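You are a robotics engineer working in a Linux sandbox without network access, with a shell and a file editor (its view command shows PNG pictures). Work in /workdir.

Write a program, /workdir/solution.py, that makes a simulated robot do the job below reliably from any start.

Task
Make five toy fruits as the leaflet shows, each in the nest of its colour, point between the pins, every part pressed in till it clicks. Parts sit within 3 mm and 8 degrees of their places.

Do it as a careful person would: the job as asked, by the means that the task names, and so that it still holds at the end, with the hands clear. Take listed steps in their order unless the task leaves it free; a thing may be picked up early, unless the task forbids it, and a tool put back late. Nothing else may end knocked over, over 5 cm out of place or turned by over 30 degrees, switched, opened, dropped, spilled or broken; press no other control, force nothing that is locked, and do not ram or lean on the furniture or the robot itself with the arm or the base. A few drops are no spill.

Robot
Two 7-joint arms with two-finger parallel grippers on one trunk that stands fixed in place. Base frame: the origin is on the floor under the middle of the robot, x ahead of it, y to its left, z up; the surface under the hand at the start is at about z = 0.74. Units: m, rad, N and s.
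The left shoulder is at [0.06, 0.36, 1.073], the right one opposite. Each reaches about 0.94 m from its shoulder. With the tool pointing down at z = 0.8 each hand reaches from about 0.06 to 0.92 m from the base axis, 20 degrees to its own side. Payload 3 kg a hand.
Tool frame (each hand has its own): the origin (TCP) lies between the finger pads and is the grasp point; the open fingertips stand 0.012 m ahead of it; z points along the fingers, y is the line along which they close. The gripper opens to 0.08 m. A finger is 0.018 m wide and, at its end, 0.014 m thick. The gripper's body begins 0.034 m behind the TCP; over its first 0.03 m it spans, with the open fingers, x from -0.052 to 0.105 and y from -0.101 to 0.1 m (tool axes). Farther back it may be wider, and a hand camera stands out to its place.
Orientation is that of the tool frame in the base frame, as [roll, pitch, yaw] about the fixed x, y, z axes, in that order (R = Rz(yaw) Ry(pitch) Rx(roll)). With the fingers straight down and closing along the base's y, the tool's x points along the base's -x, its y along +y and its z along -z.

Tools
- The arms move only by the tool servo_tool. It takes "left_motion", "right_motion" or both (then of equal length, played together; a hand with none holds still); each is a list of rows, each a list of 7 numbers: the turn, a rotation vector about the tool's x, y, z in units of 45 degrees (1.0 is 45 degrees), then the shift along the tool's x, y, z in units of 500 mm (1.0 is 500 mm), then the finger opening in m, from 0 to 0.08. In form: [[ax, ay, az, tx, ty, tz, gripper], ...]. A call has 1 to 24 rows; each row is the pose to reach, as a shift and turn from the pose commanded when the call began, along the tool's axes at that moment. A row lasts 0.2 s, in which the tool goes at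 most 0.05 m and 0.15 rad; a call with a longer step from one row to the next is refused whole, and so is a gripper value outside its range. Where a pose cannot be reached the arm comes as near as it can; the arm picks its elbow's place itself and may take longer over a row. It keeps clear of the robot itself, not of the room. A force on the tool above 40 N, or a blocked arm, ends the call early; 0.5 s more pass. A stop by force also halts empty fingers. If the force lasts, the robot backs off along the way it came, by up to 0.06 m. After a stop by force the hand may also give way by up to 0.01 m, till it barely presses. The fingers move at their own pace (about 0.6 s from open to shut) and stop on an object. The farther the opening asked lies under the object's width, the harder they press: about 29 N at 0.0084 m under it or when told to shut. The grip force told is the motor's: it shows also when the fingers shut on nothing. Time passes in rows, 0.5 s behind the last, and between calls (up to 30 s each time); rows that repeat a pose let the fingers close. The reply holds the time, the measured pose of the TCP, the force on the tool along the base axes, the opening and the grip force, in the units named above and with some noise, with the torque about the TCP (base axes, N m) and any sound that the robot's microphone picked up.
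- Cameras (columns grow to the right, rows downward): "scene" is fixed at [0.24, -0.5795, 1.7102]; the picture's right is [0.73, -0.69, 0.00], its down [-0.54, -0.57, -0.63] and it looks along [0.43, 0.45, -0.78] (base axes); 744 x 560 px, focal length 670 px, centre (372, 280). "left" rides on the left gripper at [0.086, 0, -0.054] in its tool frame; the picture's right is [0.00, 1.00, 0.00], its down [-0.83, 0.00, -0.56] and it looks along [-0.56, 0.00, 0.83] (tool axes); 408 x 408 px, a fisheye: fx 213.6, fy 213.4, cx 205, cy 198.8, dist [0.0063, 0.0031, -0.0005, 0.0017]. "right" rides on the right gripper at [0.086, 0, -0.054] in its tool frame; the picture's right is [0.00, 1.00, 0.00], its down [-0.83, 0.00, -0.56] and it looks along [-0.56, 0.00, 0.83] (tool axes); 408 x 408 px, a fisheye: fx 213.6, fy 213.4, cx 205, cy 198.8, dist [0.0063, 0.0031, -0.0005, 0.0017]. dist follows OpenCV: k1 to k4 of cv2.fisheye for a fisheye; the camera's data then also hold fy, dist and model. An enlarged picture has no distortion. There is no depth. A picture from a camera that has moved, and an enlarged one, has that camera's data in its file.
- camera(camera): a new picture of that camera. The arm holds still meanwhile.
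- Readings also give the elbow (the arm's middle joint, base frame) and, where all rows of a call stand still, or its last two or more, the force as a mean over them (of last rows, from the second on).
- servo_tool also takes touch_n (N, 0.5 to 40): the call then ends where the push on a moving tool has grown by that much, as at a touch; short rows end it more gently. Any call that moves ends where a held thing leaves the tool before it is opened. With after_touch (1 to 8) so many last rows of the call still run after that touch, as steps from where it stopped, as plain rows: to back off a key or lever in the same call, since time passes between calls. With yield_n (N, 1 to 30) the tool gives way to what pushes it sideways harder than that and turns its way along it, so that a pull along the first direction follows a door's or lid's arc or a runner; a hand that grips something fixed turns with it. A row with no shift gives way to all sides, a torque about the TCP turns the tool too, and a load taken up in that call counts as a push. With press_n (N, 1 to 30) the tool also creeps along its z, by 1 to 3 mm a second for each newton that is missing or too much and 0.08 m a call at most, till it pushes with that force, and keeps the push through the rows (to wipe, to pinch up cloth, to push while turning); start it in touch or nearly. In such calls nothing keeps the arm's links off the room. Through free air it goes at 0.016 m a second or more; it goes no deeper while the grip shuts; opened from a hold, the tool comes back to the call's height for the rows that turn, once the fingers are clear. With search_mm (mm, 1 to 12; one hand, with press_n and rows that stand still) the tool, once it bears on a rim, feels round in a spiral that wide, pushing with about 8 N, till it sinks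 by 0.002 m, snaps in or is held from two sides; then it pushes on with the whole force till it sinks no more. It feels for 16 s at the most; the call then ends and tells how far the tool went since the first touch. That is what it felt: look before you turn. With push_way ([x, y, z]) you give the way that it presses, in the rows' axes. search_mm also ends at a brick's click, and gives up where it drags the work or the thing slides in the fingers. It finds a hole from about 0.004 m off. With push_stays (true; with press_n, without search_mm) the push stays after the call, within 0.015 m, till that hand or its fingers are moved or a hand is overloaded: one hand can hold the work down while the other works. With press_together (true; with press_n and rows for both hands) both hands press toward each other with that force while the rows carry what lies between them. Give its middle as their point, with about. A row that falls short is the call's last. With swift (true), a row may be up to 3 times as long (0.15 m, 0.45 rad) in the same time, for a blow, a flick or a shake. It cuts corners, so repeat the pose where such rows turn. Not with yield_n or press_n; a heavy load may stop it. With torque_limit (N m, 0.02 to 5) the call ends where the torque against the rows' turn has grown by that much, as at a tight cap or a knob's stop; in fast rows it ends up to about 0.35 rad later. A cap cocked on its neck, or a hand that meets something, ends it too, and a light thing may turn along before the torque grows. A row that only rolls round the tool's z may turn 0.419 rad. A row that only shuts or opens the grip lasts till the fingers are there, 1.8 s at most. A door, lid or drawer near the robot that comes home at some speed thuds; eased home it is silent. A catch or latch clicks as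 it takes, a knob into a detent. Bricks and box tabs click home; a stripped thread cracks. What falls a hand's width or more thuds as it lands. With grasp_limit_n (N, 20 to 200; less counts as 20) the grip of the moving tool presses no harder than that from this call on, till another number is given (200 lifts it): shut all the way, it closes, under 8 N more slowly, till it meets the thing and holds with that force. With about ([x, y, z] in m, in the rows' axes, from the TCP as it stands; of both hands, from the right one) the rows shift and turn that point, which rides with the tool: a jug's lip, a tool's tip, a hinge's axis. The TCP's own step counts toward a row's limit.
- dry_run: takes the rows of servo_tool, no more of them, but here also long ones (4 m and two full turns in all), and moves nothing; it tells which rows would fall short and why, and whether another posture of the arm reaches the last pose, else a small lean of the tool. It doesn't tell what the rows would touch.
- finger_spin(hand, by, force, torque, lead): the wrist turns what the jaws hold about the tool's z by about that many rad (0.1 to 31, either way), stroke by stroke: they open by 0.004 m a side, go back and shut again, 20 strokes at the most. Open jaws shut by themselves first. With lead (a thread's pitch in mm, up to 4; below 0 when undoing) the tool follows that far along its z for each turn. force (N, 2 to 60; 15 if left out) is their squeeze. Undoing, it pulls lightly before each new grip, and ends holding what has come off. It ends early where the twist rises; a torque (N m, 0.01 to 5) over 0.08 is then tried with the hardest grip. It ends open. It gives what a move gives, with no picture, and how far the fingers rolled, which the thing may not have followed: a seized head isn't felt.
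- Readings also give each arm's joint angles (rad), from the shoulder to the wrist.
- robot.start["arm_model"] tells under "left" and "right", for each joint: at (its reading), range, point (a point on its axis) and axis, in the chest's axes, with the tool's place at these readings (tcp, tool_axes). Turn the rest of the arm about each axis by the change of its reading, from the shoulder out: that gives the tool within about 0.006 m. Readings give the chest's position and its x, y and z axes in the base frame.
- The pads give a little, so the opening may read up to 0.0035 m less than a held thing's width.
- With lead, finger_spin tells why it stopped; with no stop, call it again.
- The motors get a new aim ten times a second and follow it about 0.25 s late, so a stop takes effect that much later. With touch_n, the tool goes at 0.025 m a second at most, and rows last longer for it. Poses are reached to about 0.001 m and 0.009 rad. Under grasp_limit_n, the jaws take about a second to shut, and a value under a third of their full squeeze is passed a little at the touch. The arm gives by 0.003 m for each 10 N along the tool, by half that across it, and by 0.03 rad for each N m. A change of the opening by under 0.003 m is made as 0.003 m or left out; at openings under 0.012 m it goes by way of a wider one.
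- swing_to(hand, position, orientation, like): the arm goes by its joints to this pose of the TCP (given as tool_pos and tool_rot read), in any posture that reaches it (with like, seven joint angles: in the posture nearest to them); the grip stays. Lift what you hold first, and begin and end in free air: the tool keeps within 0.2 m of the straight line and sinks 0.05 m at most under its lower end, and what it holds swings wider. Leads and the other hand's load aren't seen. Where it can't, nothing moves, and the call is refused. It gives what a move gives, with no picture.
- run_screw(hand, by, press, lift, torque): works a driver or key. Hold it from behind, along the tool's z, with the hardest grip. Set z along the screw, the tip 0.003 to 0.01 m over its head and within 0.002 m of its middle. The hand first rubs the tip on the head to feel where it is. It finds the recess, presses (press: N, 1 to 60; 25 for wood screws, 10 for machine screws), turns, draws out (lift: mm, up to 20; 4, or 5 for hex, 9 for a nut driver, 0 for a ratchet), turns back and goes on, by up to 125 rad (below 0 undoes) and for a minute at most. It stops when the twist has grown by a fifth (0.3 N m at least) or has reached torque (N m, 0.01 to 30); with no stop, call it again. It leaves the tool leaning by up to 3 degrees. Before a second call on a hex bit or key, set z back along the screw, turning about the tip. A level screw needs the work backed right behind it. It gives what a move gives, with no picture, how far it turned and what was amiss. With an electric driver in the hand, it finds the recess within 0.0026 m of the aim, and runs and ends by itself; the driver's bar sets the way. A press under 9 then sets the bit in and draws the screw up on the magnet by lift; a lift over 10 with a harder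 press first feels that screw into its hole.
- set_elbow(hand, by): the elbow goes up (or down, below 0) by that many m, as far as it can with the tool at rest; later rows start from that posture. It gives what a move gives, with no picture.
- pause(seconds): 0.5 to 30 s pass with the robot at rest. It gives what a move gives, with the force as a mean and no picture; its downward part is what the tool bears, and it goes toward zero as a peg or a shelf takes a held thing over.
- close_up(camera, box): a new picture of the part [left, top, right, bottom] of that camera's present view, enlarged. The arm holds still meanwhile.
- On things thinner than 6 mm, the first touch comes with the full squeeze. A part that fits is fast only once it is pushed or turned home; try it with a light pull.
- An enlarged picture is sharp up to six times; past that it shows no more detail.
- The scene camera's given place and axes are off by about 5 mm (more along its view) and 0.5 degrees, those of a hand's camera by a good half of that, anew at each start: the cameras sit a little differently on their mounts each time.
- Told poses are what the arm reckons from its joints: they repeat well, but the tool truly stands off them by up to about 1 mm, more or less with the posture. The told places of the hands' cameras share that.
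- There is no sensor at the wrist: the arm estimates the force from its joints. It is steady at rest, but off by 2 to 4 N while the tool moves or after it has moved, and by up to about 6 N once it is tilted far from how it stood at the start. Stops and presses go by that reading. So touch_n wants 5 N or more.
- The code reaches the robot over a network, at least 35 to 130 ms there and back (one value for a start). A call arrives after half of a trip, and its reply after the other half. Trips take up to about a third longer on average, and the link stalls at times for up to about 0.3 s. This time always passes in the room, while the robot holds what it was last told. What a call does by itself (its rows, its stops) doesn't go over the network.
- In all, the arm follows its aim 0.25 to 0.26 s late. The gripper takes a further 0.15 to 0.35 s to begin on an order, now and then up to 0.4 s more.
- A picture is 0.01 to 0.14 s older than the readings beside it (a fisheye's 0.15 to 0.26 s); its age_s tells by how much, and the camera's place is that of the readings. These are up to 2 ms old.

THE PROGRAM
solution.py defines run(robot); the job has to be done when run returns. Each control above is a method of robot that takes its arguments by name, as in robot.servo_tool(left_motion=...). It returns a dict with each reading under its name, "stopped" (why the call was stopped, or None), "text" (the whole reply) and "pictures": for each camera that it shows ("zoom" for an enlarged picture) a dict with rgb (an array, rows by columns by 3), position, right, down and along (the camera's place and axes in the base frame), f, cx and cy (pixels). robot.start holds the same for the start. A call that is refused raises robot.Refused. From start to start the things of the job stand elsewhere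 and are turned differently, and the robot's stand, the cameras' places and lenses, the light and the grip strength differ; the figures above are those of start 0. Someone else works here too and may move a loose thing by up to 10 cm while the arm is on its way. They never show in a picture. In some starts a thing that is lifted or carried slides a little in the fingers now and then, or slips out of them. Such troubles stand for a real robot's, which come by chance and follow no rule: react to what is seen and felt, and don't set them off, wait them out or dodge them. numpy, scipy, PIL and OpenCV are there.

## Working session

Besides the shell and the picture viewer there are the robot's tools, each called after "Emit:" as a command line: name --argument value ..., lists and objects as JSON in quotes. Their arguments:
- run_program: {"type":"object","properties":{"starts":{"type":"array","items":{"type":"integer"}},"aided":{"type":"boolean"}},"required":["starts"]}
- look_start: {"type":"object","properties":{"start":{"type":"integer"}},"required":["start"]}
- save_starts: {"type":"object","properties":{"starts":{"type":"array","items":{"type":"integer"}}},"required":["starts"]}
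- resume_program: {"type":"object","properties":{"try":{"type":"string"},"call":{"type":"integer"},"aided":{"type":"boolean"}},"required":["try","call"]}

Start 0 reads:
time_s: 0.0
left_tool_pos: [0.6125, 0.3189, 1.0778]
left_tool_rot: [-3.141, 0.0, 3.142]
left_wrist_force: [0.0, 0.0, 0.0]
left_torque: [0.0, 0.0, 0.0]
left_opening: 0.08
left_grip_force: 0.1
left_joint angles: [0.075, 0.014, -0.002, 2.033, 0.0, 1.093, 0.073]
left_elbow: [0.1472, 0.3538, 1.388]
right_tool_pos: [0.3963, -0.6115, 1.0091]
right_tool_rot: [3.142, 0.0, -3.14]
right_wrist_force: [0.0, 0.0, 0.0]
right_torque: [0.0, 0.0, 0.0]
right_opening: 0.08
right_grip_force: 0.1
right_joint angles: [-0.656, -0.302, 0.014, 2.571, 0.005, 0.874, -0.648]
right_elbow: [0.0478, -0.3501, 1.3989]
chest position: [0.0001, -0.0002, 1.073]
chest axes: [[1.0, -0.0002, 0.0], [0.0002, 1.0, 0.0], [0.0, 0.0, 1.0]]
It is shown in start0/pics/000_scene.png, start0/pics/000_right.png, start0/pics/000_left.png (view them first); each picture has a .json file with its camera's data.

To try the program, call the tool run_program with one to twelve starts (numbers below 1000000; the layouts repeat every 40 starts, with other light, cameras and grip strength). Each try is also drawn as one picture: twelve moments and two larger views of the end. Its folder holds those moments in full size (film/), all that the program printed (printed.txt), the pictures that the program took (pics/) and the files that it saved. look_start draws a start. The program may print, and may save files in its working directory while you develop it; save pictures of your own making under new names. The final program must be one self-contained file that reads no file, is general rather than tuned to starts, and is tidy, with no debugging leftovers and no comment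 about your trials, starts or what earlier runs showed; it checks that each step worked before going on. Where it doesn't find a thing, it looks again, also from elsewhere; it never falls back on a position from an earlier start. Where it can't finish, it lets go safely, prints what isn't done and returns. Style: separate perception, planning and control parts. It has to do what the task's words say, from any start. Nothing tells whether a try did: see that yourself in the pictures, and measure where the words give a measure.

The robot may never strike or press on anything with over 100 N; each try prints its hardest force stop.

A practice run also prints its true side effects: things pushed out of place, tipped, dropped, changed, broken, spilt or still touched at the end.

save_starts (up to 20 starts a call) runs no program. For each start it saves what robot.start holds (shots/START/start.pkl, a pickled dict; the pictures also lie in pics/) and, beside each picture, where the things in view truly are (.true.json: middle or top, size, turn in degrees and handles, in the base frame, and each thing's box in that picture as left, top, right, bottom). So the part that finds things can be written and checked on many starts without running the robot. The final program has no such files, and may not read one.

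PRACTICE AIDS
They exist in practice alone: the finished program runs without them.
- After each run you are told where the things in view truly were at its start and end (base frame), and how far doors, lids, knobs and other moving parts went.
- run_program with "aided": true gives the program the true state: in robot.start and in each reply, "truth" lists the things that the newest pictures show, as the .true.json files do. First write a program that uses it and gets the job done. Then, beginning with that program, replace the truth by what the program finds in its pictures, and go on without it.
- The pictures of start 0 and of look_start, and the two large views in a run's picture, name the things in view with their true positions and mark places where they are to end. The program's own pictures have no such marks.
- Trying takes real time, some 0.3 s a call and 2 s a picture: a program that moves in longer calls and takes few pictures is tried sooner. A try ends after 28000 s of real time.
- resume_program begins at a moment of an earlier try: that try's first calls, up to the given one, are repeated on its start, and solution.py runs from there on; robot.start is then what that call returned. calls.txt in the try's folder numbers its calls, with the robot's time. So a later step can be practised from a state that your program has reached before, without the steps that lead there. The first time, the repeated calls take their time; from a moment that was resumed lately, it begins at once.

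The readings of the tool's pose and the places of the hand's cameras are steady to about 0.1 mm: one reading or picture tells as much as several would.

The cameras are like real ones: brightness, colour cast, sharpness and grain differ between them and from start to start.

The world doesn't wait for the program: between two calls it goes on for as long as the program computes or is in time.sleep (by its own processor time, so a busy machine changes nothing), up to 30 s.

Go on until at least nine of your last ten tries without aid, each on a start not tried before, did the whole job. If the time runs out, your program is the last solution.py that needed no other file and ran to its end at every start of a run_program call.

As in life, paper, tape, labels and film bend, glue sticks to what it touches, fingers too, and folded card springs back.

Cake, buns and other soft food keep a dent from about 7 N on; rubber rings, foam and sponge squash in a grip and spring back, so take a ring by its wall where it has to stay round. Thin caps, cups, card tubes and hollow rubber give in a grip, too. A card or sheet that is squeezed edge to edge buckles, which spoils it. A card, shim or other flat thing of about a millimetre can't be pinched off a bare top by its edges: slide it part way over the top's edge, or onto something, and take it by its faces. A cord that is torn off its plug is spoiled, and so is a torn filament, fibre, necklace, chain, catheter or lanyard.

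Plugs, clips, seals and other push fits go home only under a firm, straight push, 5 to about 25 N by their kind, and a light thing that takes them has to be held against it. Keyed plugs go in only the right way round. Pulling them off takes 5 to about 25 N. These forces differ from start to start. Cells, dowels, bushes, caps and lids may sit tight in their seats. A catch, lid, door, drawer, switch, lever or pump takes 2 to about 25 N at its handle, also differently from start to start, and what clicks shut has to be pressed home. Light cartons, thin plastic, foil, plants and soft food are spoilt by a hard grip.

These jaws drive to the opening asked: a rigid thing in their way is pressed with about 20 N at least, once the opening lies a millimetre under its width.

```bash
cd /workdir && ls -laR . | head -50 && cat start0/pics/*.json; nproc; python3 -V; python3 -c "import cv2, scipy, numpy; print(cv2.__version__, scipy.__version__, numpy.__version__)"
```

```text
.:
total 16
drwxr-xr-x  4 agent agent 4096 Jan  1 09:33 .
drwxr-xr-x 22 root  root  4096 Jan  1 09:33 ..
drwxr-xr-x  2 agent agent 4096 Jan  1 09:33 pics
drwxr-xr-x  3 agent agent 4096 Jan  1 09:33 start0

./pics:
total 8
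drwxr-xr-x 2 agent agent 4096 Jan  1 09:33 .
drwxr-xr-x 4 agent agent 4096 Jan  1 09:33 ..

./start0:
total 12
drwxr-xr-x 3 agent agent 4096 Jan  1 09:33 .
drwxr-xr-x 4 agent agent 4096 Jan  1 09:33 ..
drwxr-xr-x 2 agent agent 4096 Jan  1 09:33 pics

./start0/pics:
total 1280
drwxr-xr-x 2 agent agent   4096 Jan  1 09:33 .
drwxr-xr-x 3 agent agent   4096 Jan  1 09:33 ..
-rw-r--r-- 1 agent agent    270 Jan  1  1970 000_left.json
-rw-r--r-- 1 agent agent 258687 Jan  1  1970 000_left.png
-rw-r--r-- 1 agent agent    272 Jan  1  1970 000_right.json
-rw-r--r-- 1 agent agent 243422 Jan  1  1970 000_right.png
-rw-r--r-- 1 agent agent    197 Jan  1  1970 000_scene.json
-rw-r--r-- 1 agent agent 779310 Jan  1  1970 000_scene.png
{"position": [0.5262, 0.3185, 1.1329], "right": [0.0002, 1.0, -0.0007], "down": [0.8271, 0.0002, 0.562], "along": [0.562, -0.0006, -0.8271], "f": 213.6, "cx": 205.0, "cy": 198.8, "fy": 213.4, "dist": [0.0063, 0.0031, -0.0005, 0.0017], "model": "fisheye", "age_s": 0.193}{"position": [0.3099, -0.6107, 1.063], "right": [-0.0018, 1.0, -0.0005], "down": [0.8276, 0.0019, 0.5612], "along": [0.5612, 0.0006, -0.8276], "f": 213.6, "cx": 205.0, "cy": 198.8, "fy": 213.4, "dist": [0.0063, 0.0031, -0.0005, 0.0017], "model": "fisheye", "age_s": 0.186}{"position": [0.24, -0.5795, 1.7102], "right": [0.7269, -0.6867, 0.0], "down": [-0.5361, -0.5674, -0.6251], "along": [0.4293, 0.4544, -0.7806], "f": 670.5, "cx": 372.0, "cy": 280.0, "age_s": 0.075}2
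Python 3.13.15
4.12.0 1.16.1 2.3.5
```

View /workdir/start0/pics/000_scene.png

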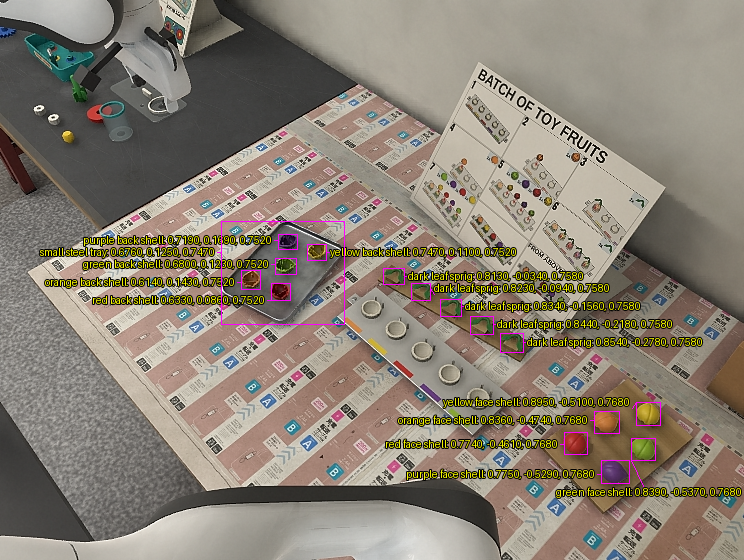

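View /workdir/start0/pics/000_right.png

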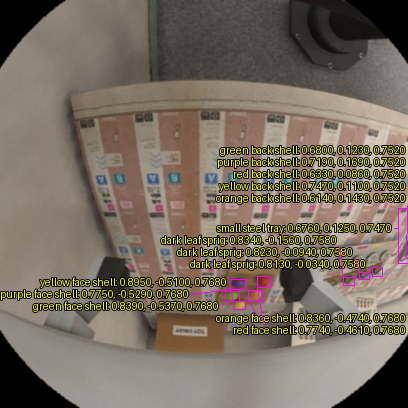

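View /workdir/start0/pics/000_left.png

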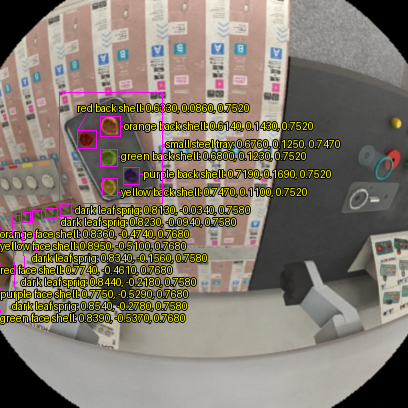

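```bash
cd /workdir && cat > solution.py <<'EOF'
import numpy as np, pickle
from PIL import Image
def run(robot):
    print({k:v for k,v in robot.start.items() if k!='pictures'})
    boxes={'leaf':[400,50,680,320],'l1':[440,70,560,190],'l2':[500,120,620,240],'l3':[560,160,680,280],'l4':[405,130,525,250],'l5':[450,180,570,300],'l6':[510,210,630,330],
      'tray':[220,210,350,330],'jig':[330,270,530,460],'jig1':[330,270,450,390],'sprig':[370,250,540,370],'face':[550,380,690,510]}
    for k,b in boxes.items():
        r=robot.close_up(camera='scene',box=b)
        p=r['pictures']['zoom']
        print(k,p['rgb'].shape,{a:b for a,b in p.items() if a!='rgb'})
        Image.fromarray(p['rgb']).save('z_%s.png'%k)
    print(r['text'])
EOF
```

```text
(no output)
```

Emit:
run_program --starts '[0]' --aided true

```text
start 0: the program ran to its end; ended at 3 s after 12 calls; force stops 0; side effects: none; picture: runs/001_start0/film.png
truly, at the start (base frame, m): orange back shell middle [0.614, 0.143, 0.752], turned -50.0 degrees; dark leaf sprig middle [0.813, -0.034, 0.758], turned -76.0 degrees; orange face shell middle [0.836, -0.474, 0.768], turned -118.0 degrees; yellow back shell middle [0.747, 0.11, 0.752], turned -90.0 degrees; dark leaf sprig middle [0.823, -0.094, 0.758], turned -87.0 degrees; yellow face shell middle [0.895, -0.51, 0.768], turned -63.0 degrees; red back shell middle [0.633, 0.086, 0.752], turned -5.0 degrees; dark leaf sprig middle [0.834, -0.156, 0.758], turned -78.0 degrees; red face shell middle [0.774, -0.461, 0.768], turned -88.0 degrees; purple back shell middle [0.719, 0.169, 0.752], turned 85.0 degrees; dark leaf sprig middle [0.844, -0.218, 0.758], turned -72.0 degrees; purple face shell middle [0.775, -0.529, 0.768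], turned -148.0 degrees; green back shell middle [0.68, 0.123, 0.752], turned -135.0 degrees; dark leaf sprig middle [0.854, -0.278, 0.758], turned -83.0 degrees; green face shell middle [0.839, -0.537, 0.768], turned -83.0 degrees; small steel tray middle [0.676, 0.125, 0.747], turned 15.0 degrees
truly, at the end (base frame, m): orange back shell middle [0.614, 0.143, 0.752], turned -50.0 degrees; dark leaf sprig middle [0.813, -0.034, 0.758], turned -76.0 degrees; orange face shell middle [0.836, -0.474, 0.768], turned -118.0 degrees; yellow back shell middle [0.747, 0.11, 0.752], turned -90.0 degrees; dark leaf sprig middle [0.823, -0.094, 0.758], turned -87.0 degrees; yellow face shell middle [0.895, -0.51, 0.768], turned -63.0 degrees; red back shell middle [0.633, 0.086, 0.752], turned -5.0 degrees; dark leaf sprig middle [0.834, -0.156, 0.758], turned -78.0 degrees; red face shell middle [0.774, -0.461, 0.768], turned -88.0 degrees; purple back shell middle [0.719, 0.169, 0.752], turned 85.0 degrees; dark leaf sprig middle [0.844, -0.218, 0.758], turned -72.0 degrees; purple face shell middle [0.775, -0.529, 0.768], turned -148.0 degrees; green back shell middle [0.68, 0.123, 0.752], turned -135.0 degrees; dark leaf sprig middle [0.854, -0.278, 0.758], turned -83.0 degrees; green face shell middle [0.839, -0.537, 0.768], turned -83.0 degrees; small steel tray middle [0.676, 0.125, 0.747], turned 15.0 degrees
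]), 'down': array([-0.5361, -0.5674, -0.6251]), 'along': array([ 0.4293,  0.4544, -0.7806]), 'f': 3128.8, 'cx': -505.3, 'cy': 746.7, 'age_s': 0.078}
l3 (560, 744, 3) {'position': array([ 0.24  , -0.5795,  1.7102]), 'right': array([ 0.7269, -0.6867,  0.    ]), 'down': array([-0.5361, -0.5674, -0.6251]), 'along': array([ 0.4293,  0.4544, -0.7806]), 'f': 3128.8, 'cx': -785.3, 'cy': 560.0, 'age_s': 0.073}
l4 (560, 744, 3) {'position': array([ 0.24  , -0.5795,  1.7102]), 'right': array([ 0.7269, -0.6867,  0.    ]), 'down': array([-0.5361, -0.5674, -0.6251]), 'along': array([ 0.4293,  0.4544, -0.7806]), 'f': 3128.8, 'cx': -62.0, 'cy': 700.0, 'age_s': 0.077}
l5 (560, 744, 3) {'position': array([ 0.24  , -0.5795,  1.7102]), 'right': array([ 0.7269, -0.6867,  0.    ]), 'down': array([-0.5361, -0.5674, -0.6251]), 'along': array([ 0.4293,  0.4544, -0.7806]), 'f': 3128.8, 'cx': -272.0, 'cy': 466.7, 'age_s': 0.061}
l6 (560, 744, 3) {'position': array([ 0.24  , -0.5795,  1.7102]), 'right': array([ 0.7269, -0.6867,  0.    ]), 'down': array([-0.5361, -0.5674, -0.6251]), 'along': array([ 0.4293,  0.4544, -0.7806]), 'f': 3128.8, 'cx': -552.0, 'cy': 326.7, 'age_s': 0.102}
tray (560, 744, 3) {'position': array([ 0.24  , -0.5795,  1.7102]), 'right': array([ 0.7269, -0.6867,  0.    ]), 'down': array([-0.5361, -0.5674, -0.6251]), 'along': array([ 0.4293,  0.4544, -0.7806]), 'f': 3128.8, 'cx': 778.0, 'cy': 326.7, 'age_s': 0.086}
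jig (560, 744, 3) {'position': array([ 0.24  , -0.5795,  1.7102]), 'right': array([ 0.7269, -0.6867,  0.    ]), 'down': array([-0.5361, -0.5674, -0.6251]), 'along': array([ 0.4293,  0.4544, -0.7806]), 'f': 1976.1, 'cx': 201.1, 'cy': 29.5, 'age_s': 0.09}
jig1 (560, 744, 3) {'position': array([ 0.24  , -0.5795,  1.7102]), 'right': array([ 0.7269, -0.6867,  0.    ]), 'down': array([-0.5361, -0.5674, -0.6251]), 'along': array([ 0.4293,  0.4544, -0.7806]), 'f': 3128.8, 'cx': 288.0, 'cy': 46.7, 'age_s': 0.065}
sprig (560, 744, 3) {'position': array([ 0.24  , -0.5795,  1.7102]), 'right': array([ 0.7269, -0.6867,  0.    ]), 'down': array([-0.5361, -0.5674, -0.6251]), 'along': array([ 0.4293,  0.4544, -0.7806]), 'f': 2934.2, 'cx': 8.8, 'cy': 148.7, 'age_s': 0.079}
face (560, 744, 3) {'position': array([ 0.24  , -0.5795,  1.7102]), 'right': array([ 0.7269, -0.6867,  0.    ]), 'down': array([-0.5361, -0.5674, -0.6251]), 'along': array([ 0.4293,  0.4544, -0.7806]), 'f': 2888.1, 'cx': -696.3, 'cy': -430.8, 'age_s': 0.073}
4.31 times; it has an f, cx and cy of its own
```

Emit:
save_starts --starts '[0,1,2,3,4,5,6,7,8,9,10,11,12,13,14,15,16,17,18,19]'

```text
shots/0: start.pkl, pics/000_scene.true.json, pics/000_right.true.json, pics/000_left.true.json
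shots/1: start.pkl, pics/000_scene.true.json, pics/000_right.true.json, pics/000_left.true.json
shots/2: start.pkl, pics/000_scene.true.json, pics/000_right.true.json, pics/000_left.true.json
shots/3: start.pkl, pics/000_scene.true.json, pics/000_right.true.json, pics/000_left.true.json
shots/4: start.pkl, pics/000_scene.true.json, pics/000_right.true.json, pics/000_left.true.json
shots/5: start.pkl, pics/000_scene.true.json, pics/000_right.true.json, pics/000_left.true.json
shots/6: start.pkl, pics/000_scene.true.json, pics/000_right.true.json, pics/000_left.true.json
shots/7: start.pkl, pics/000_scene.true.json, pics/000_right.true.json, pics/000_left.true.json
shots/8: start.pkl, pics/000_scene.true.json, pics/000_right.true.json, pics/000_left.true.json
shots/9: start.pkl, pics/000_scene.true.json, pics/000_right.true.json, pics/000_left.true.json
shots/10: start.pkl, pics/000_scene.true.json, pics/000_right.true.json, pics/000_left.true.json
shots/11: start.pkl, pics/000_scene.true.json, pics/000_right.true.json, pics/000_left.true.json
shots/12: start.pkl, pics/000_scene.true.json, pics/000_right.true.json, pics/000_left.true.json
shots/13: start.pkl, pics/000_scene.true.json, pics/000_right.true.json, pics/000_left.true.json
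shots/14: start.pkl, pics/000_scene.true.json, pics/000_right.true.json, pics/000_left.true.json
shots/15: start.pkl, pics/000_scene.true.json, pics/000_right.true.json, pics/000_left.true.json
shots/16: start.pkl, pics/000_scene.true.json, pics/000_right.true.json, pics/000_left.true.json
shots/17: start.pkl, pics/000_scene.true.json, pics/000_right.true.json, pics/000_left.true.json
shots/18: start.pkl, pics/000_scene.true.json, pics/000_right.true.json, pics/000_left.true.json
shots/19: start.pkl, pics/000_scene.true.json, pics/000_right.true.json, pics/000_left.true.json
```

```bash
cd /workdir && ls -R runs | head -60; head -c 9000 runs/001_start0/printed.txt; cat runs/001_start0/calls.txt
```

```text
runs:
001_start0

runs/001_start0:
calls.txt
film
film.png
pics
printed.txt
solution.py
z_face.png
z_jig.png
z_jig1.png
z_l1.png
z_l2.png
z_l3.png
z_l4.png
z_l5.png
z_l6.png
z_leaf.png
z_sprig.png
z_tray.png

runs/001_start0/film:
00_0s.png
01_0s.png
02_0s.png
03_0s.png
04_0s.png
05_0s.png
06_3s.png
07_3s.png
08_3s.png
09_3s.png
10_3s.png
11_3s.png

runs/001_start0/pics:
000_left.json
000_left.png
000_right.json
000_right.png
000_scene.json
000_scene.png
001_zoom.json
001_zoom.png
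002_zoom.json
002_zoom.png
003_zoom.json
003_zoom.png
004_zoom.json
004_zoom.png
005_zoom.json
005_zoom.png
006_zoom.json
006_zoom.png
007_zoom.json
007_zoom.png
008_zoom.json
008_zoom.png
{'stopped': None, 'text': 'time_s: 0.0\nleft_tool_pos: [0.6125, 0.3189, 1.0778]\nleft_tool_rot: [-3.141, 0.0, 3.142]\nleft_wrist_force: [0.0, 0.0, 0.0]\nleft_torque: [0.0, 0.0, 0.0]\nleft_opening: 0.08\nleft_grip_force: 0.1\nleft_joint angles: [0.075, 0.014, -0.002, 2.033, 0.0, 1.093, 0.073]\nleft_elbow: [0.1472, 0.3538, 1.388]\nright_tool_pos: [0.3963, -0.6115, 1.0091]\nright_tool_rot: [3.142, 0.0, -3.14]\nright_wrist_force: [0.0, 0.0, 0.0]\nright_torque: [0.0, 0.0, 0.0]\nright_opening: 0.08\nright_grip_force: 0.1\nright_joint angles: [-0.656, -0.302, 0.014, 2.571, 0.005, 0.874, -0.648]\nright_elbow: [0.0478, -0.3501, 1.3989]\nchest position: [0.0001, -0.0002, 1.073]\nchest axes: [[1.0, -0.0002, 0.0], [0.0002, 1.0, 0.0], [0.0, 0.0, 1.0]]', 'time_s': 0.0, 'left_tool_pos': [0.6125, 0.3189, 1.0778], 'left_tool_rot': [-3.141, 0.0, 3.142], 'left_wrist_force': [0.0, 0.0, 0.0], 'left_torque': [0.0, 0.0, 0.0], 'left_opening': 0.08, 'left_grip_force': 0.1, 'left_joint angles': [0.075, 0.014, -0.002, 2.033, 0.0, 1.093, 0.073], 'left_elbow': [0.1472, 0.3538, 1.388], 'right_tool_pos': [0.3963, -0.6115, 1.0091], 'right_tool_rot': [3.142, 0.0, -3.14], 'right_wrist_force': [0.0, 0.0, 0.0], 'right_torque': [0.0, 0.0, 0.0], 'right_opening': 0.08, 'right_grip_force': 0.1, 'right_joint angles': [-0.656, -0.302, 0.014, 2.571, 0.005, 0.874, -0.648], 'right_elbow': [0.0478, -0.3501, 1.3989], 'chest position': [0.0001, -0.0002, 1.073], 'chest axes': [[1.0, -0.0002, 0.0], [0.0002, 1.0, 0.0], [0.0, 0.0, 1.0]], 'truth': [{'name': 'orange back shell', 'centre': [0.614, 0.143, 0.752], 'size': [0.034, 0.04, 0.017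], 'yaw': -50.0, 'tilt': 0, 'foot_top_z': [0.744, 0.761]}, {'name': 'dark leaf sprig', 'centre': [0.813, -0.034, 0.758], 'size': [0.04, 0.028, 0.006], 'yaw': -76.0, 'tilt': 6, 'foot_top_z': [0.754, 0.763]}, {'name': 'orange face shell', 'centre': [0.836, -0.474, 0.768], 'size': [0.034, 0.04, 0.017], 'yaw': -118.0, 'tilt': 0, 'foot_top_z': [0.76, 0.776]}, {'name': 'yellow back shell', 'centre': [0.747, 0.11, 0.752], 'size': [0.034, 0.04, 0.017], 'yaw': -90.0, 'tilt': 0, 'foot_top_z': [0.744, 0.761]}, {'name': 'dark leaf sprig', 'centre': [0.823, -0.094, 0.758], 'size': [0.04, 0.028, 0.006], 'yaw': -87.0, 'tilt': 6, 'foot_top_z': [0.754, 0.763]}, {'name': 'yellow face shell', 'centre': [0.895, -0.51, 0.768], 'size': [0.034, 0.04, 0.017], 'yaw': -63.0, 'tilt': 0, 'foot_top_z': [0.76, 0.776]}, {'name': 'red back shell', 'centre': [0.633, 0.086, 0.752], 'size': [0.034, 0.04, 0.017], 'yaw': -5.0, 'tilt': 0, 'foot_top_z': [0.744, 0.761]}, {'name': 'dark leaf sprig', 'centre': [0.834, -0.156, 0.758], 'size': [0.04, 0.028, 0.006], 'yaw': -78.0, 'tilt': 6, 'foot_top_z': [0.754, 0.763]}, {'name': 'red face shell', 'centre': [0.774, -0.461, 0.768], 'size': [0.034, 0.04, 0.017], 'yaw': -88.0, 'tilt': 0, 'foot_top_z': [0.76, 0.776]}, {'name': 'purple back shell', 'centre': [0.719, 0.169, 0.752], 'size': [0.034, 0.04, 0.017], 'yaw': 85.0, 'tilt': 0, 'foot_top_z': [0.744, 0.761]}, {'name': 'dark leaf sprig', 'centre': [0.844, -0.218, 0.758], 'size': [0.04, 0.028, 0.006], 'yaw': -72.0, 'tilt': 6, 'foot_top_z': [0.754, 0.763]}, {'name': 'purple face shell', 'centre': [0.775, -0.529, 0.768], 'size': [0.034, 0.04, 0.017], 'yaw': -148.0, 'tilt': 0, 'foot_top_z': [0.76, 0.776]}, {'name': 'green back shell', 'centre': [0.68, 0.123, 0.752], 'size': [0.034, 0.04, 0.017], 'yaw': -135.0, 'tilt': 0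, 'foot_top_z': [0.744, 0.761]}, {'name': 'dark leaf sprig', 'centre': [0.854, -0.278, 0.758], 'size': [0.04, 0.028, 0.006], 'yaw': -83.0, 'tilt': 6, 'foot_top_z': [0.754, 0.763]}, {'name': 'green face shell', 'centre': [0.839, -0.537, 0.768], 'size': [0.034, 0.04, 0.017], 'yaw': -83.0, 'tilt': 0, 'foot_top_z': [0.76, 0.776]}, {'name': 'small steel tray', 'centre': [0.676, 0.125, 0.747], 'size': [0.21, 0.15, 0.014], 'yaw': 15.0, 'tilt': 0, 'foot_top_z': [0.74, 0.754]}], 'arm_model': {'left': {'at': [0.07487, 0.01414, -0.00105, 2.03418, 0.00017, 1.09293, 0.07365], 'range': [[-2.86234, 2.86234], [-1.72788, 1.72788], [-2.86234, 2.86234], [0.10472, 3.03687], [-2.86234, 2.86234], [-0.57596, 3.12414], [-3.64774, 2.07694]], 'point': [[0.06, 0.36, 0.0], [0.06, 0.36, 0.0], [0.0645, 0.3597, 0.316], [0.1467, 0.3536, 0.3148], [0.5247, 0.3256, 0.2116], [0.5247, 0.3256, 0.2116], [0.6125, 0.3191, 0.1047]], 'axis': [[0.0, 0.0, -1.0], [0.0748, 0.9972, 0.0], [-0.0141, 0.0011, -0.9999], [0.0738, 0.9973, 0.0], [-0.8857, 0.0656, 0.4595], [0.0738, 0.9973, -0.0001], [-0.0004, 0.0001, 1.0]], 'slides': [False, False, False, False, False, False, False], 'tcp': [0.6125, 0.3191, 0.0047], 'tool_axes': [[-1.0, 0.0002, -0.0004], [0.0002, 1.0, -0.0001], [0.0004, -0.0001, -1.0]]}, 'right': {'at': [-0.65555, -0.30264, 0.01396, 2.57017, 0.00524, 0.87406, -0.64734], 'range': [[-2.86234, 2.86234], [-1.72788, 1.72788], [-2.86234, 2.86234], [0.10472, 3.03687], [-2.86234, 2.86234], [-0.57596, 3.12414], [-3.64774, 2.07694]], 'point': [[0.06, -0.36, 0.0], [0.06, -0.36, 0.0], [-0.0147, -0.3026, 0.3016], [0.0485, -0.3497, 0.3262], [0.3262, -0.5584, 0.1431], [0.3262, -0.5584, 0.1431], [0.3965, -0.6113, 0.0361]], 'axis': [[0.0, 0.0, 1.0], [0.6095, 0.7928, 0.0], [-0.2363, 0.1817, 0.9545], [0.5989, 0.8008, -0.0042], [0.6126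, -0.4615, -0.6417], [0.6016, 0.7988, -0.0002], [-0.0001, -0.0001, -1.0]], 'slides': [False, False, False, False, False, False, False], 'tcp': [0.3965, -0.6113, -0.0639], 'tool_axes': [[-1.0, -0.0019, 0.0001], [-0.0019, 1.0, -0.0001], [-0.0001, -0.0001, -1.0]]}}}
leaf (560, 744, 3) {'position': array([ 0.24  , -0.5795,  1.7102]), 'right': array([ 0.7269, -0.6867,  0.    ]), 'down': array([-0.5361, -0.5674, -0.6251]), 'along': array([ 0.4293,  0.4544, -0.7806]), 'f': 1390.6, 'cx': 23.6, 'cy': 477.0, 'age_s': 0.079}
l1 (560, 744, 3) {'position': array([ 0.24  , -0.5795,  1.7102]), 'right': array([ 0.7269, -0.6867,  0.    ]), 'down': array([-0.5361, -0.5674, -0.6251]), 'along': array([ 0.4293,  0.4544, -0.7806]), 'f': 3128.8, 'cx': -225.3, 'cy': 980.0, 'age_s': 0.074}
l2 (560, 744, 3) {'position': array([ 0.24  , -0.5795,  1.7102]), 'right': array([ 0.7269, -0.6867,  0.    ]), 'down': array([-0.5361, -0.5674, -0.6251]), 'along': array([ 0.4293,  0.4544, -0.7806]), 'f': 3128.8, 'cx': -505.3, 'cy': 746.7, 'age_s': 0.078}
l3 (560, 744, 3) {'position': array([ 0.24  , -0.5795,  1.7102]), 'right': array([ 0.7269, -0.6867,  0.    ]), 'down': array([-0.5361, -0.5674, -0.6251]), 'along': array([ 0.4293,  0.4544, -0.7806]), 'f': 3128.8, 'cx': -785.3, 'cy': 560.0, 'age_s': 0.073}
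l4 (560, 744, 3) {'position': array([ 0.24  , -0.5795,  1.7102]), 'right': array([ 0.7269, -0.6867,  0.    ]), 'down': array([-0.5361, -0.5674, -0.6251]), 'along': array([ 0.4293,  0.4544, -0.7806]), 'f': 3128.8, 'cx': -62.0, 'cy': 700.0, 'age_s': 0.077}
l5 (560, 744, 3) {'position': array([ 0.24  , -0.5795,  1.7102]), 'right': array([ 0.7269, -0.6867,  0.    ]), 'down': array([-0.5361, -0.5674, -0.6251]), 'along': array([ 0.4293,  0.4544, -0.7806]), 'f': 3128.8, 'cx': -272.0, 'cy': 466.7, 'age_s': 0.061}
l6 (560, 744, 3) {'position': array([ 0.24  , -0.5795,  1.7102]), 'right': array([ 0.7269, -0.6867,  0.    ]), 'down': array([-0.5361, -0.5674, -0.6251]), 'along': array([ 0.4293,  0.4544, -0.7806]), 'f': 3128.8, 'cx': -552.0, 'cy': 326.7, 'age_s': 0.102}
tray (560, 744, 3) {'position': array([ 0.24  , -0.5795,  1.7102]), 'right': array([ 0.7269, -0.6867,  0.    ]), 'down': array([-0.5361, -0.5674, -0.6251]), 'along': array([ 0.4293,  0.4544, -0.7806]), 'f': 3128.8, 'cx': 778.0, 'cy': 326.7, 'age_s': 0.086}
jig (560, 744, 3) {'position': array([ 0.24  , -0.5795,  1.7102]), 'right': array([ 0.7269, -0.6867,  0.    ]), 'down': array([-0.5361, -0.5674, -0.6251]), 'along': array([ 0.4293,  0.4544, -0.7806]), 'f': 1976.1, 'cx': 201.1, 'cy': 29.5, 'age_s': 0.09}
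jig1 (560, 744, 3) {'position': array([ 0.24  , -0.5795,  1.7102]), 'right': array([ 0.7269, -0.6867,  0.    ]), 'down': array([-0.5361, -0.5674, -0.6251]), 'along': array([ 0.4293,  0.4544, -0.7806]), 'f': 3128.8, 'cx': 288.0, 'cy': 46.7, 'age_s': 0.065}
sprig (560, 744, 3) {'position': array([ 0.24  , -0.5795,  1.7102]), 'right': array([ 0.7269, -0.6867,  0.    ]), 'down': array([-0.5361, -0.5674, -0.6251]), 'along': array([ 0.4293,  0.4544, -0.7806]), 'f': 2934.2, 'cx': 8.8, 'cy': 148.7, 'age_s': 0.079}
face (560, 744, 3) {'position': array([ 0.24  , -0.5795,  1.7102]), 'right': array([ 0.7269, -0.6867,  0.    ]), 'down': array([-0.5361, -0.5674, -0.6251]), 'along': array([ 0.4293,  0.4544, -0.7806]), 'f': 2888.1, 'cx': -696.3, 'cy': -430.8, 'age_s': 0.073}
4.31 times; it has an f, cx and cy of its own
1 0.1 s close_up
2 0.5 s close_up
3 0.8 s close_up
4 1.1 s close_up
5 1.3 s close_up
6 1.6 s close_up
7 1.8 s close_up
8 2.1 s close_up
9 2.3 s close_up
10 2.6 s close_up
11 2.9 s close_up
12 3.1 s close_up
```

```bash
cd /workdir && cat shots/0/pics/000_scene.true.json | head -c 3000; ls shots/0 shots/0/pics
```

```text
{"time_s": 0.0, "things": [{"name": "orange back shell", "centre": [0.614, 0.143, 0.752], "size": [0.034, 0.04, 0.017], "yaw": -50.0, "tilt": 0, "foot_top_z": [0.744, 0.761], "box": [241, 270, 260, 289]}, {"name": "dark leaf sprig", "centre": [0.813, -0.034, 0.758], "size": [0.04, 0.028, 0.006], "yaw": -76.0, "tilt": 6, "foot_top_z": [0.754, 0.763], "box": [383, 268, 404, 284]}, {"name": "orange face shell", "centre": [0.836, -0.474, 0.768], "size": [0.034, 0.04, 0.017], "yaw": -118.0, "tilt": 0, "foot_top_z": [0.76, 0.776], "box": [594, 411, 619, 433]}, {"name": "yellow back shell", "centre": [0.747, 0.11, 0.752], "size": [0.034, 0.04, 0.017], "yaw":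 -90.0, "tilt": 0, "foot_top_z": [0.744, 0.761], "box": [307, 244, 326, 260]}, {"name": "dark leaf sprig", "centre": [0.823, -0.094, 0.758], "size": [0.04, 0.028, 0.006], "yaw": -87.0, "tilt": 6, "foot_top_z": [0.754, 0.763], "box": [411, 283, 430, 300]}, {"name": "yellow face shell", "centre": [0.895, -0.51, 0.768], "size": [0.034, 0.04, 0.017], "yaw": -63.0, "tilt": 0, "foot_top_z": [0.76, 0.776], "box": [636, 402, 660, 425]}, {"name": "red back shell", "centre": [0.633, 0.086, 0.752], "size": [0.034, 0.04, 0.017], "yaw": -5.0, "tilt": 0, "foot_top_z": [0.744, 0.761], "box": [271, 283, 290, 300]}, {"name": "dark leaf sprig", "centre": [0.834, -0.156, 0.758], "size": [0.04, 0.028, 0.006], "yaw": -78.0, "tilt": 6, "foot_top_z": [0.754, 0.763], "box": [440, 299, 461, 316]}, {"name": "red face shell", "centre": [0.774, -0.461, 0.768], "size": [0.034, 0.04, 0.017], "yaw": -88.0, "tilt": 0, "foot_top_z": [0.76, 0.776], "box": [564, 432, 587, 454]}, {"name": "purple back shell", "centre": [0.719, 0.169, 0.752], "size": [0.034, 0.04, 0.017], "yaw": 85.0, "tilt": 0, "foot_top_z": [0.744, 0.761], "box": [278, 234, 297, 249]}, {"name": "dark leaf sprig", "centre": [0.844, -0.218, 0.758], "size": [0.04, 0.028, 0.006], "yaw": -72.0, "tilt": 6, "foot_top_z": [0.754, 0.763], "box": [470, 316, 493, 334]}, {"name": "purple face shell", "centre": [0.775, -0.529, 0.768], "size": [0.034, 0.04, 0.017], "yaw": -148.0, "tilt": 0, "foot_top_z": [0.76, 0.776], "box": [601, 460, 629, 483]}, {"name": "green back shell", "centre": [0.68, 0.123, 0.752], "size": [0.034, 0.04, 0.017], "yaw": -135.0, "tilt": 0, "foot_top_z": [0.744, 0.761], "box": [275, 258, 296, 274]}, {"name": "dark leaf sprig", "centre": [0.854, -0.278, 0.758], "size": [0.04, 0.028, 0.006], "yaw": -83.0, "tilt": 6, "foot_top_z": [0.754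, 0.763], "box": [500, 333, 523, 352]}, {"name": "green face shell", "centre": [0.839, -0.537, 0.768], "size": [0.034, 0.04, 0.017], "yaw": -83.0, "tilt": 0, "foot_top_z": [0.76, 0.776], "box": [631, 438, 655, 460]}, {"name": "small steel tray", "centre": [0.676, 0.125, 0.747], "size": [0.21, 0.15, 0.014], "yaw": 15.0, "tilt": 0, "foot_top_z": [0.74, 0.754], "box": [221, 221, 344, 324]}]}shots/0:
pics
start.pkl

shots/0/pics:
000_left.json
000_left.png
000_left.true.json
000_right.json
000_right.png
000_right.true.json
000_scene.json
000_scene.png
000_scene.true.json
```

View /workdir/runs/001_start0/z_leaf.png

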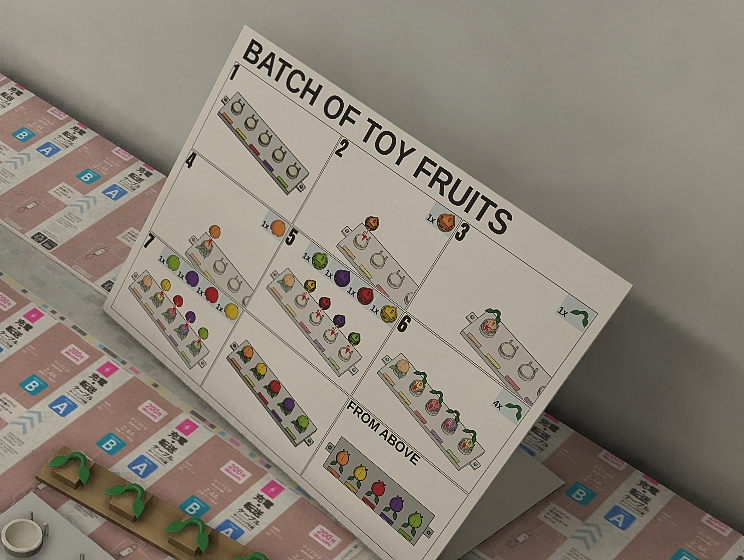

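View /workdir/runs/001_start0/z_jig.png

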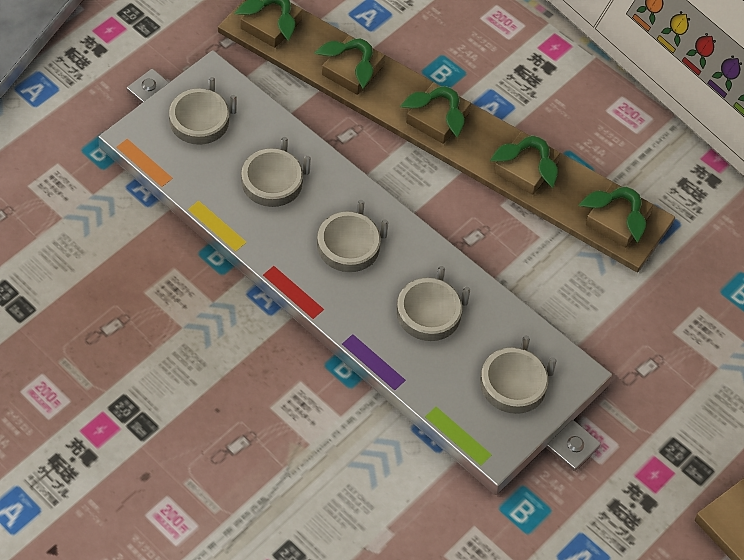

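View /workdir/runs/001_start0/z_tray.png

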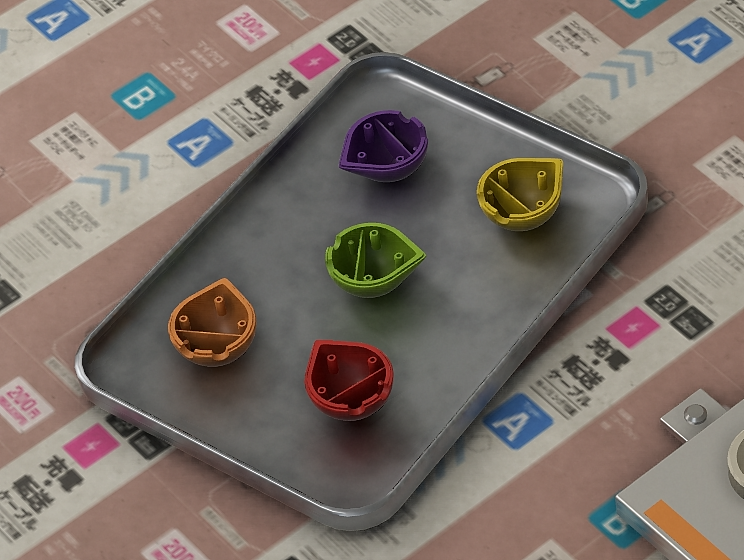

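View /workdir/runs/001_start0/z_face.png

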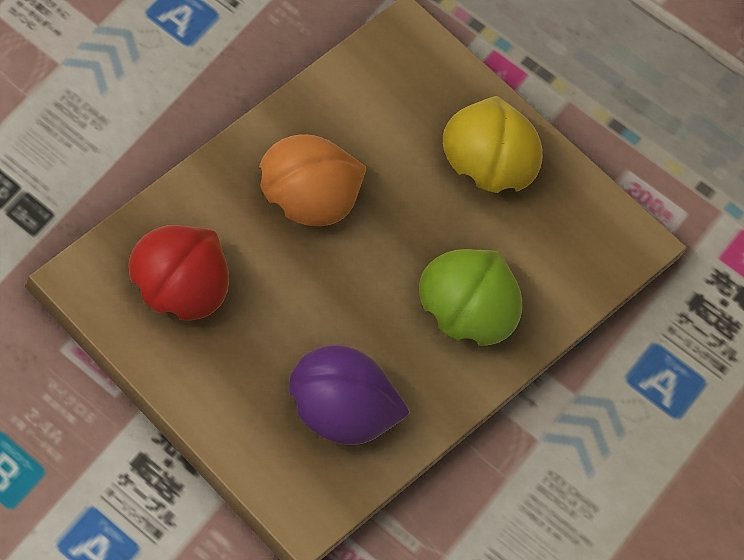

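View /workdir/runs/001_start0/film.png

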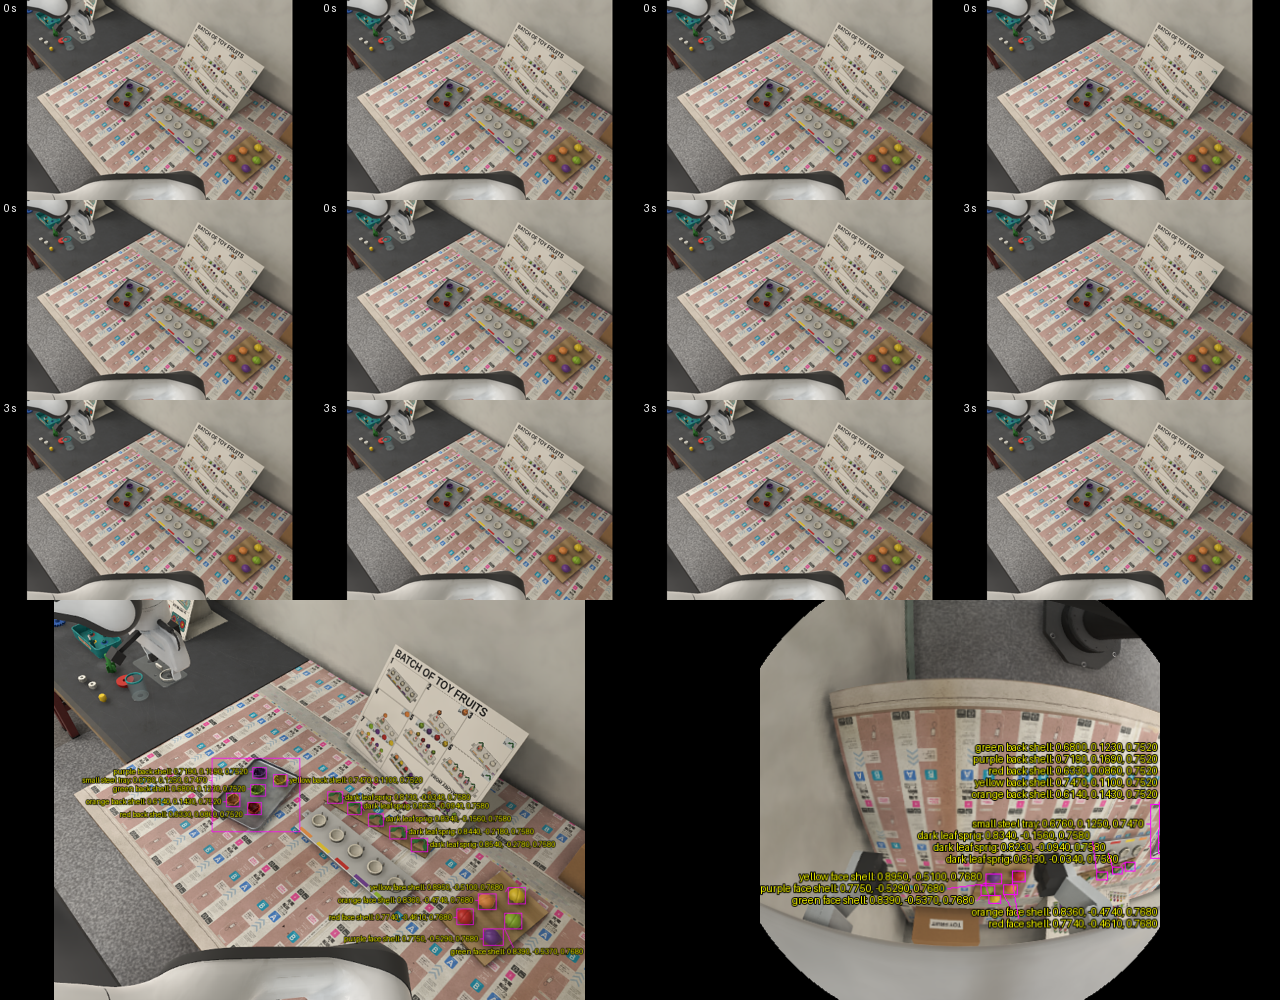

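View /workdir/runs/001_start0/z_l2.png

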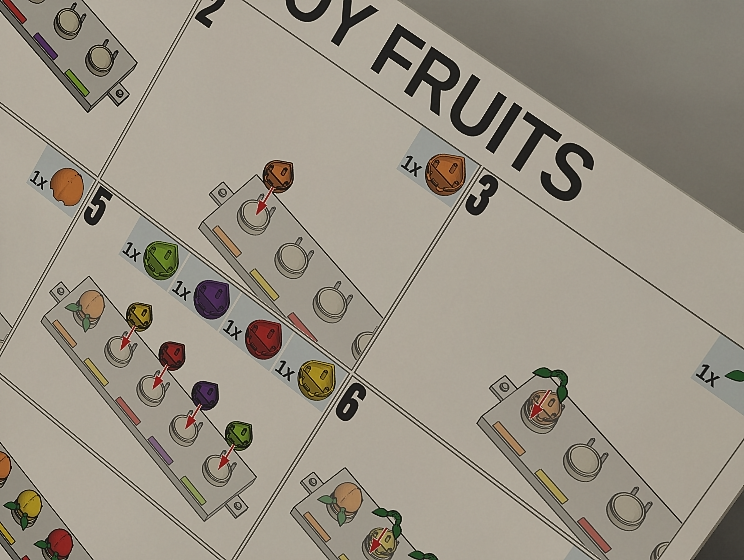

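View /workdir/runs/001_start0/z_l4.png

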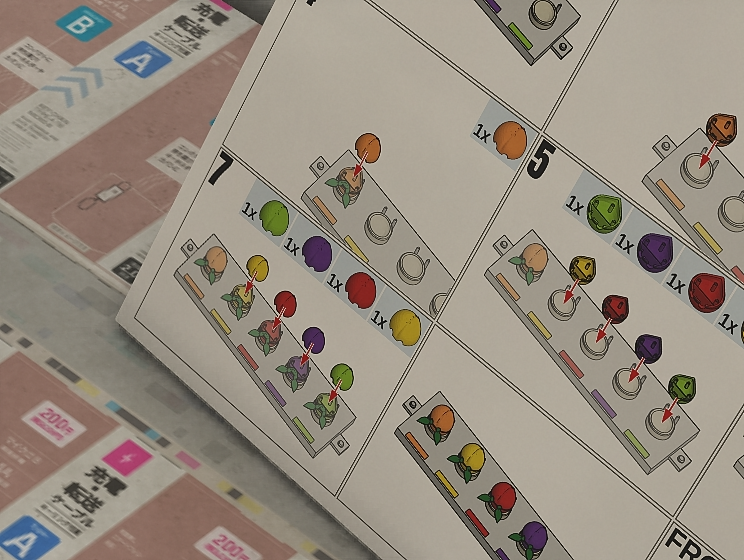

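View /workdir/runs/001_start0/z_l6.png

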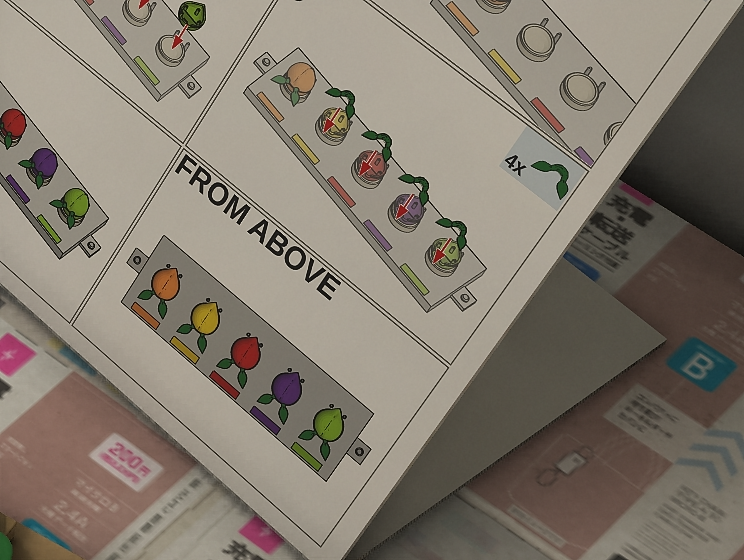

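View /workdir/runs/001_start0/z_sprig.png

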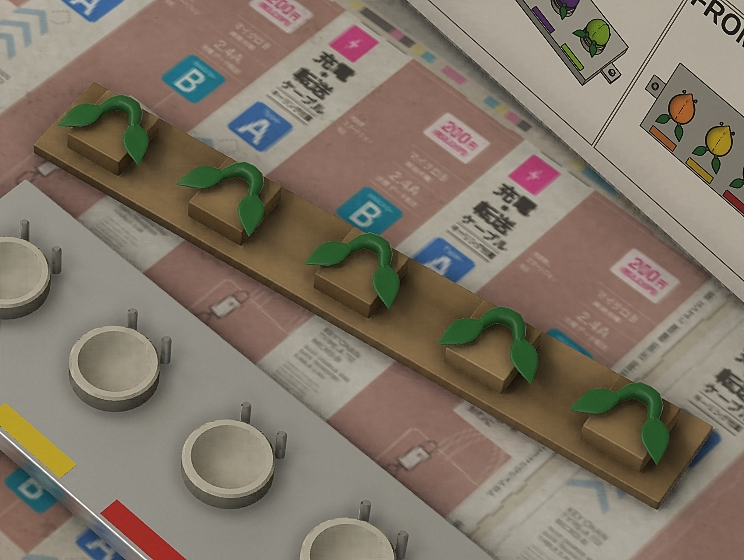

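```bash
cd /workdir && cat > /tmp/m.py <<'EOF'
import pickle, numpy as np
from PIL import Image
for half in range(5):
    ims=[pickle.load(open(f'shots/{i}/start.pkl','rb'))['pictures']['scene']['rgb'] for i in range(half*4,half*4+4)]
    Image.fromarray(np.vstack([np.hstack(ims[:2]),np.hstack(ims[2:])])).save(f'/tmp/sc{half}.png')
s=pickle.load(open(f'shots/1/start.pkl','rb'))
print(s.keys()); print({k:{a:(b if a!='rgb' else b.shape) for a,b in v.items()} for k,v in s['pictures'].items()})
EOF
python3 /tmp/m.py
```

```text
dict_keys(['stopped', 'text', 'time_s', 'left_tool_pos', 'left_tool_rot', 'left_wrist_force', 'left_torque', 'left_opening', 'left_grip_force', 'left_joint angles', 'left_elbow', 'right_tool_pos', 'right_tool_rot', 'right_wrist_force', 'right_torque', 'right_opening', 'right_grip_force', 'right_joint angles', 'right_elbow', 'chest position', 'chest axes', 'pictures', 'arm_model'])
{'scene': {'position': array([ 0.3399, -0.3087,  2.1597]), 'right': array([ 0.4791, -0.8777,  0.    ]), 'down': array([-0.8333, -0.4549, -0.314 ]), 'along': array([ 0.2756,  0.1505, -0.9494]), 'f': 769.3, 'cx': 372.0, 'cy': 280.0, 'age_s': 0.045, 'rgb': (560, 744, 3)}, 'right': {'position': array([ 0.5323, -0.1849,  1.1164]), 'right': array([0.005 , 1.    , 0.0027]), 'down': array([ 0.8271, -0.0057,  0.562 ]), 'along': array([ 5.620e-01, -6.000e-04, -8.271e-01]), 'f': 213.6, 'cx': 205.0, 'cy': 198.8, 'fy': 213.4, 'dist': array([ 0.0063,  0.0031, -0.0005,  0.0017]), 'model': 'fisheye', 'age_s': 0.241, 'rgb': (408, 408, 3)}, 'left': {'position': array([0.5196, 0.3356, 1.1402]), 'right': array([1.e-03, 1.e+00, 8.e-04]), 'down': array([ 0.8273, -0.0013,  0.5618]), 'along': array([ 5.618e-01,  2.000e-04, -8.273e-01]), 'f': 213.6, 'cx': 205.0, 'cy': 198.8, 'fy': 213.4, 'dist': array([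 0.0063,  0.0031, -0.0005,  0.0017]), 'model': 'fisheye', 'age_s': 0.183, 'rgb': (408, 408, 3)}}
```

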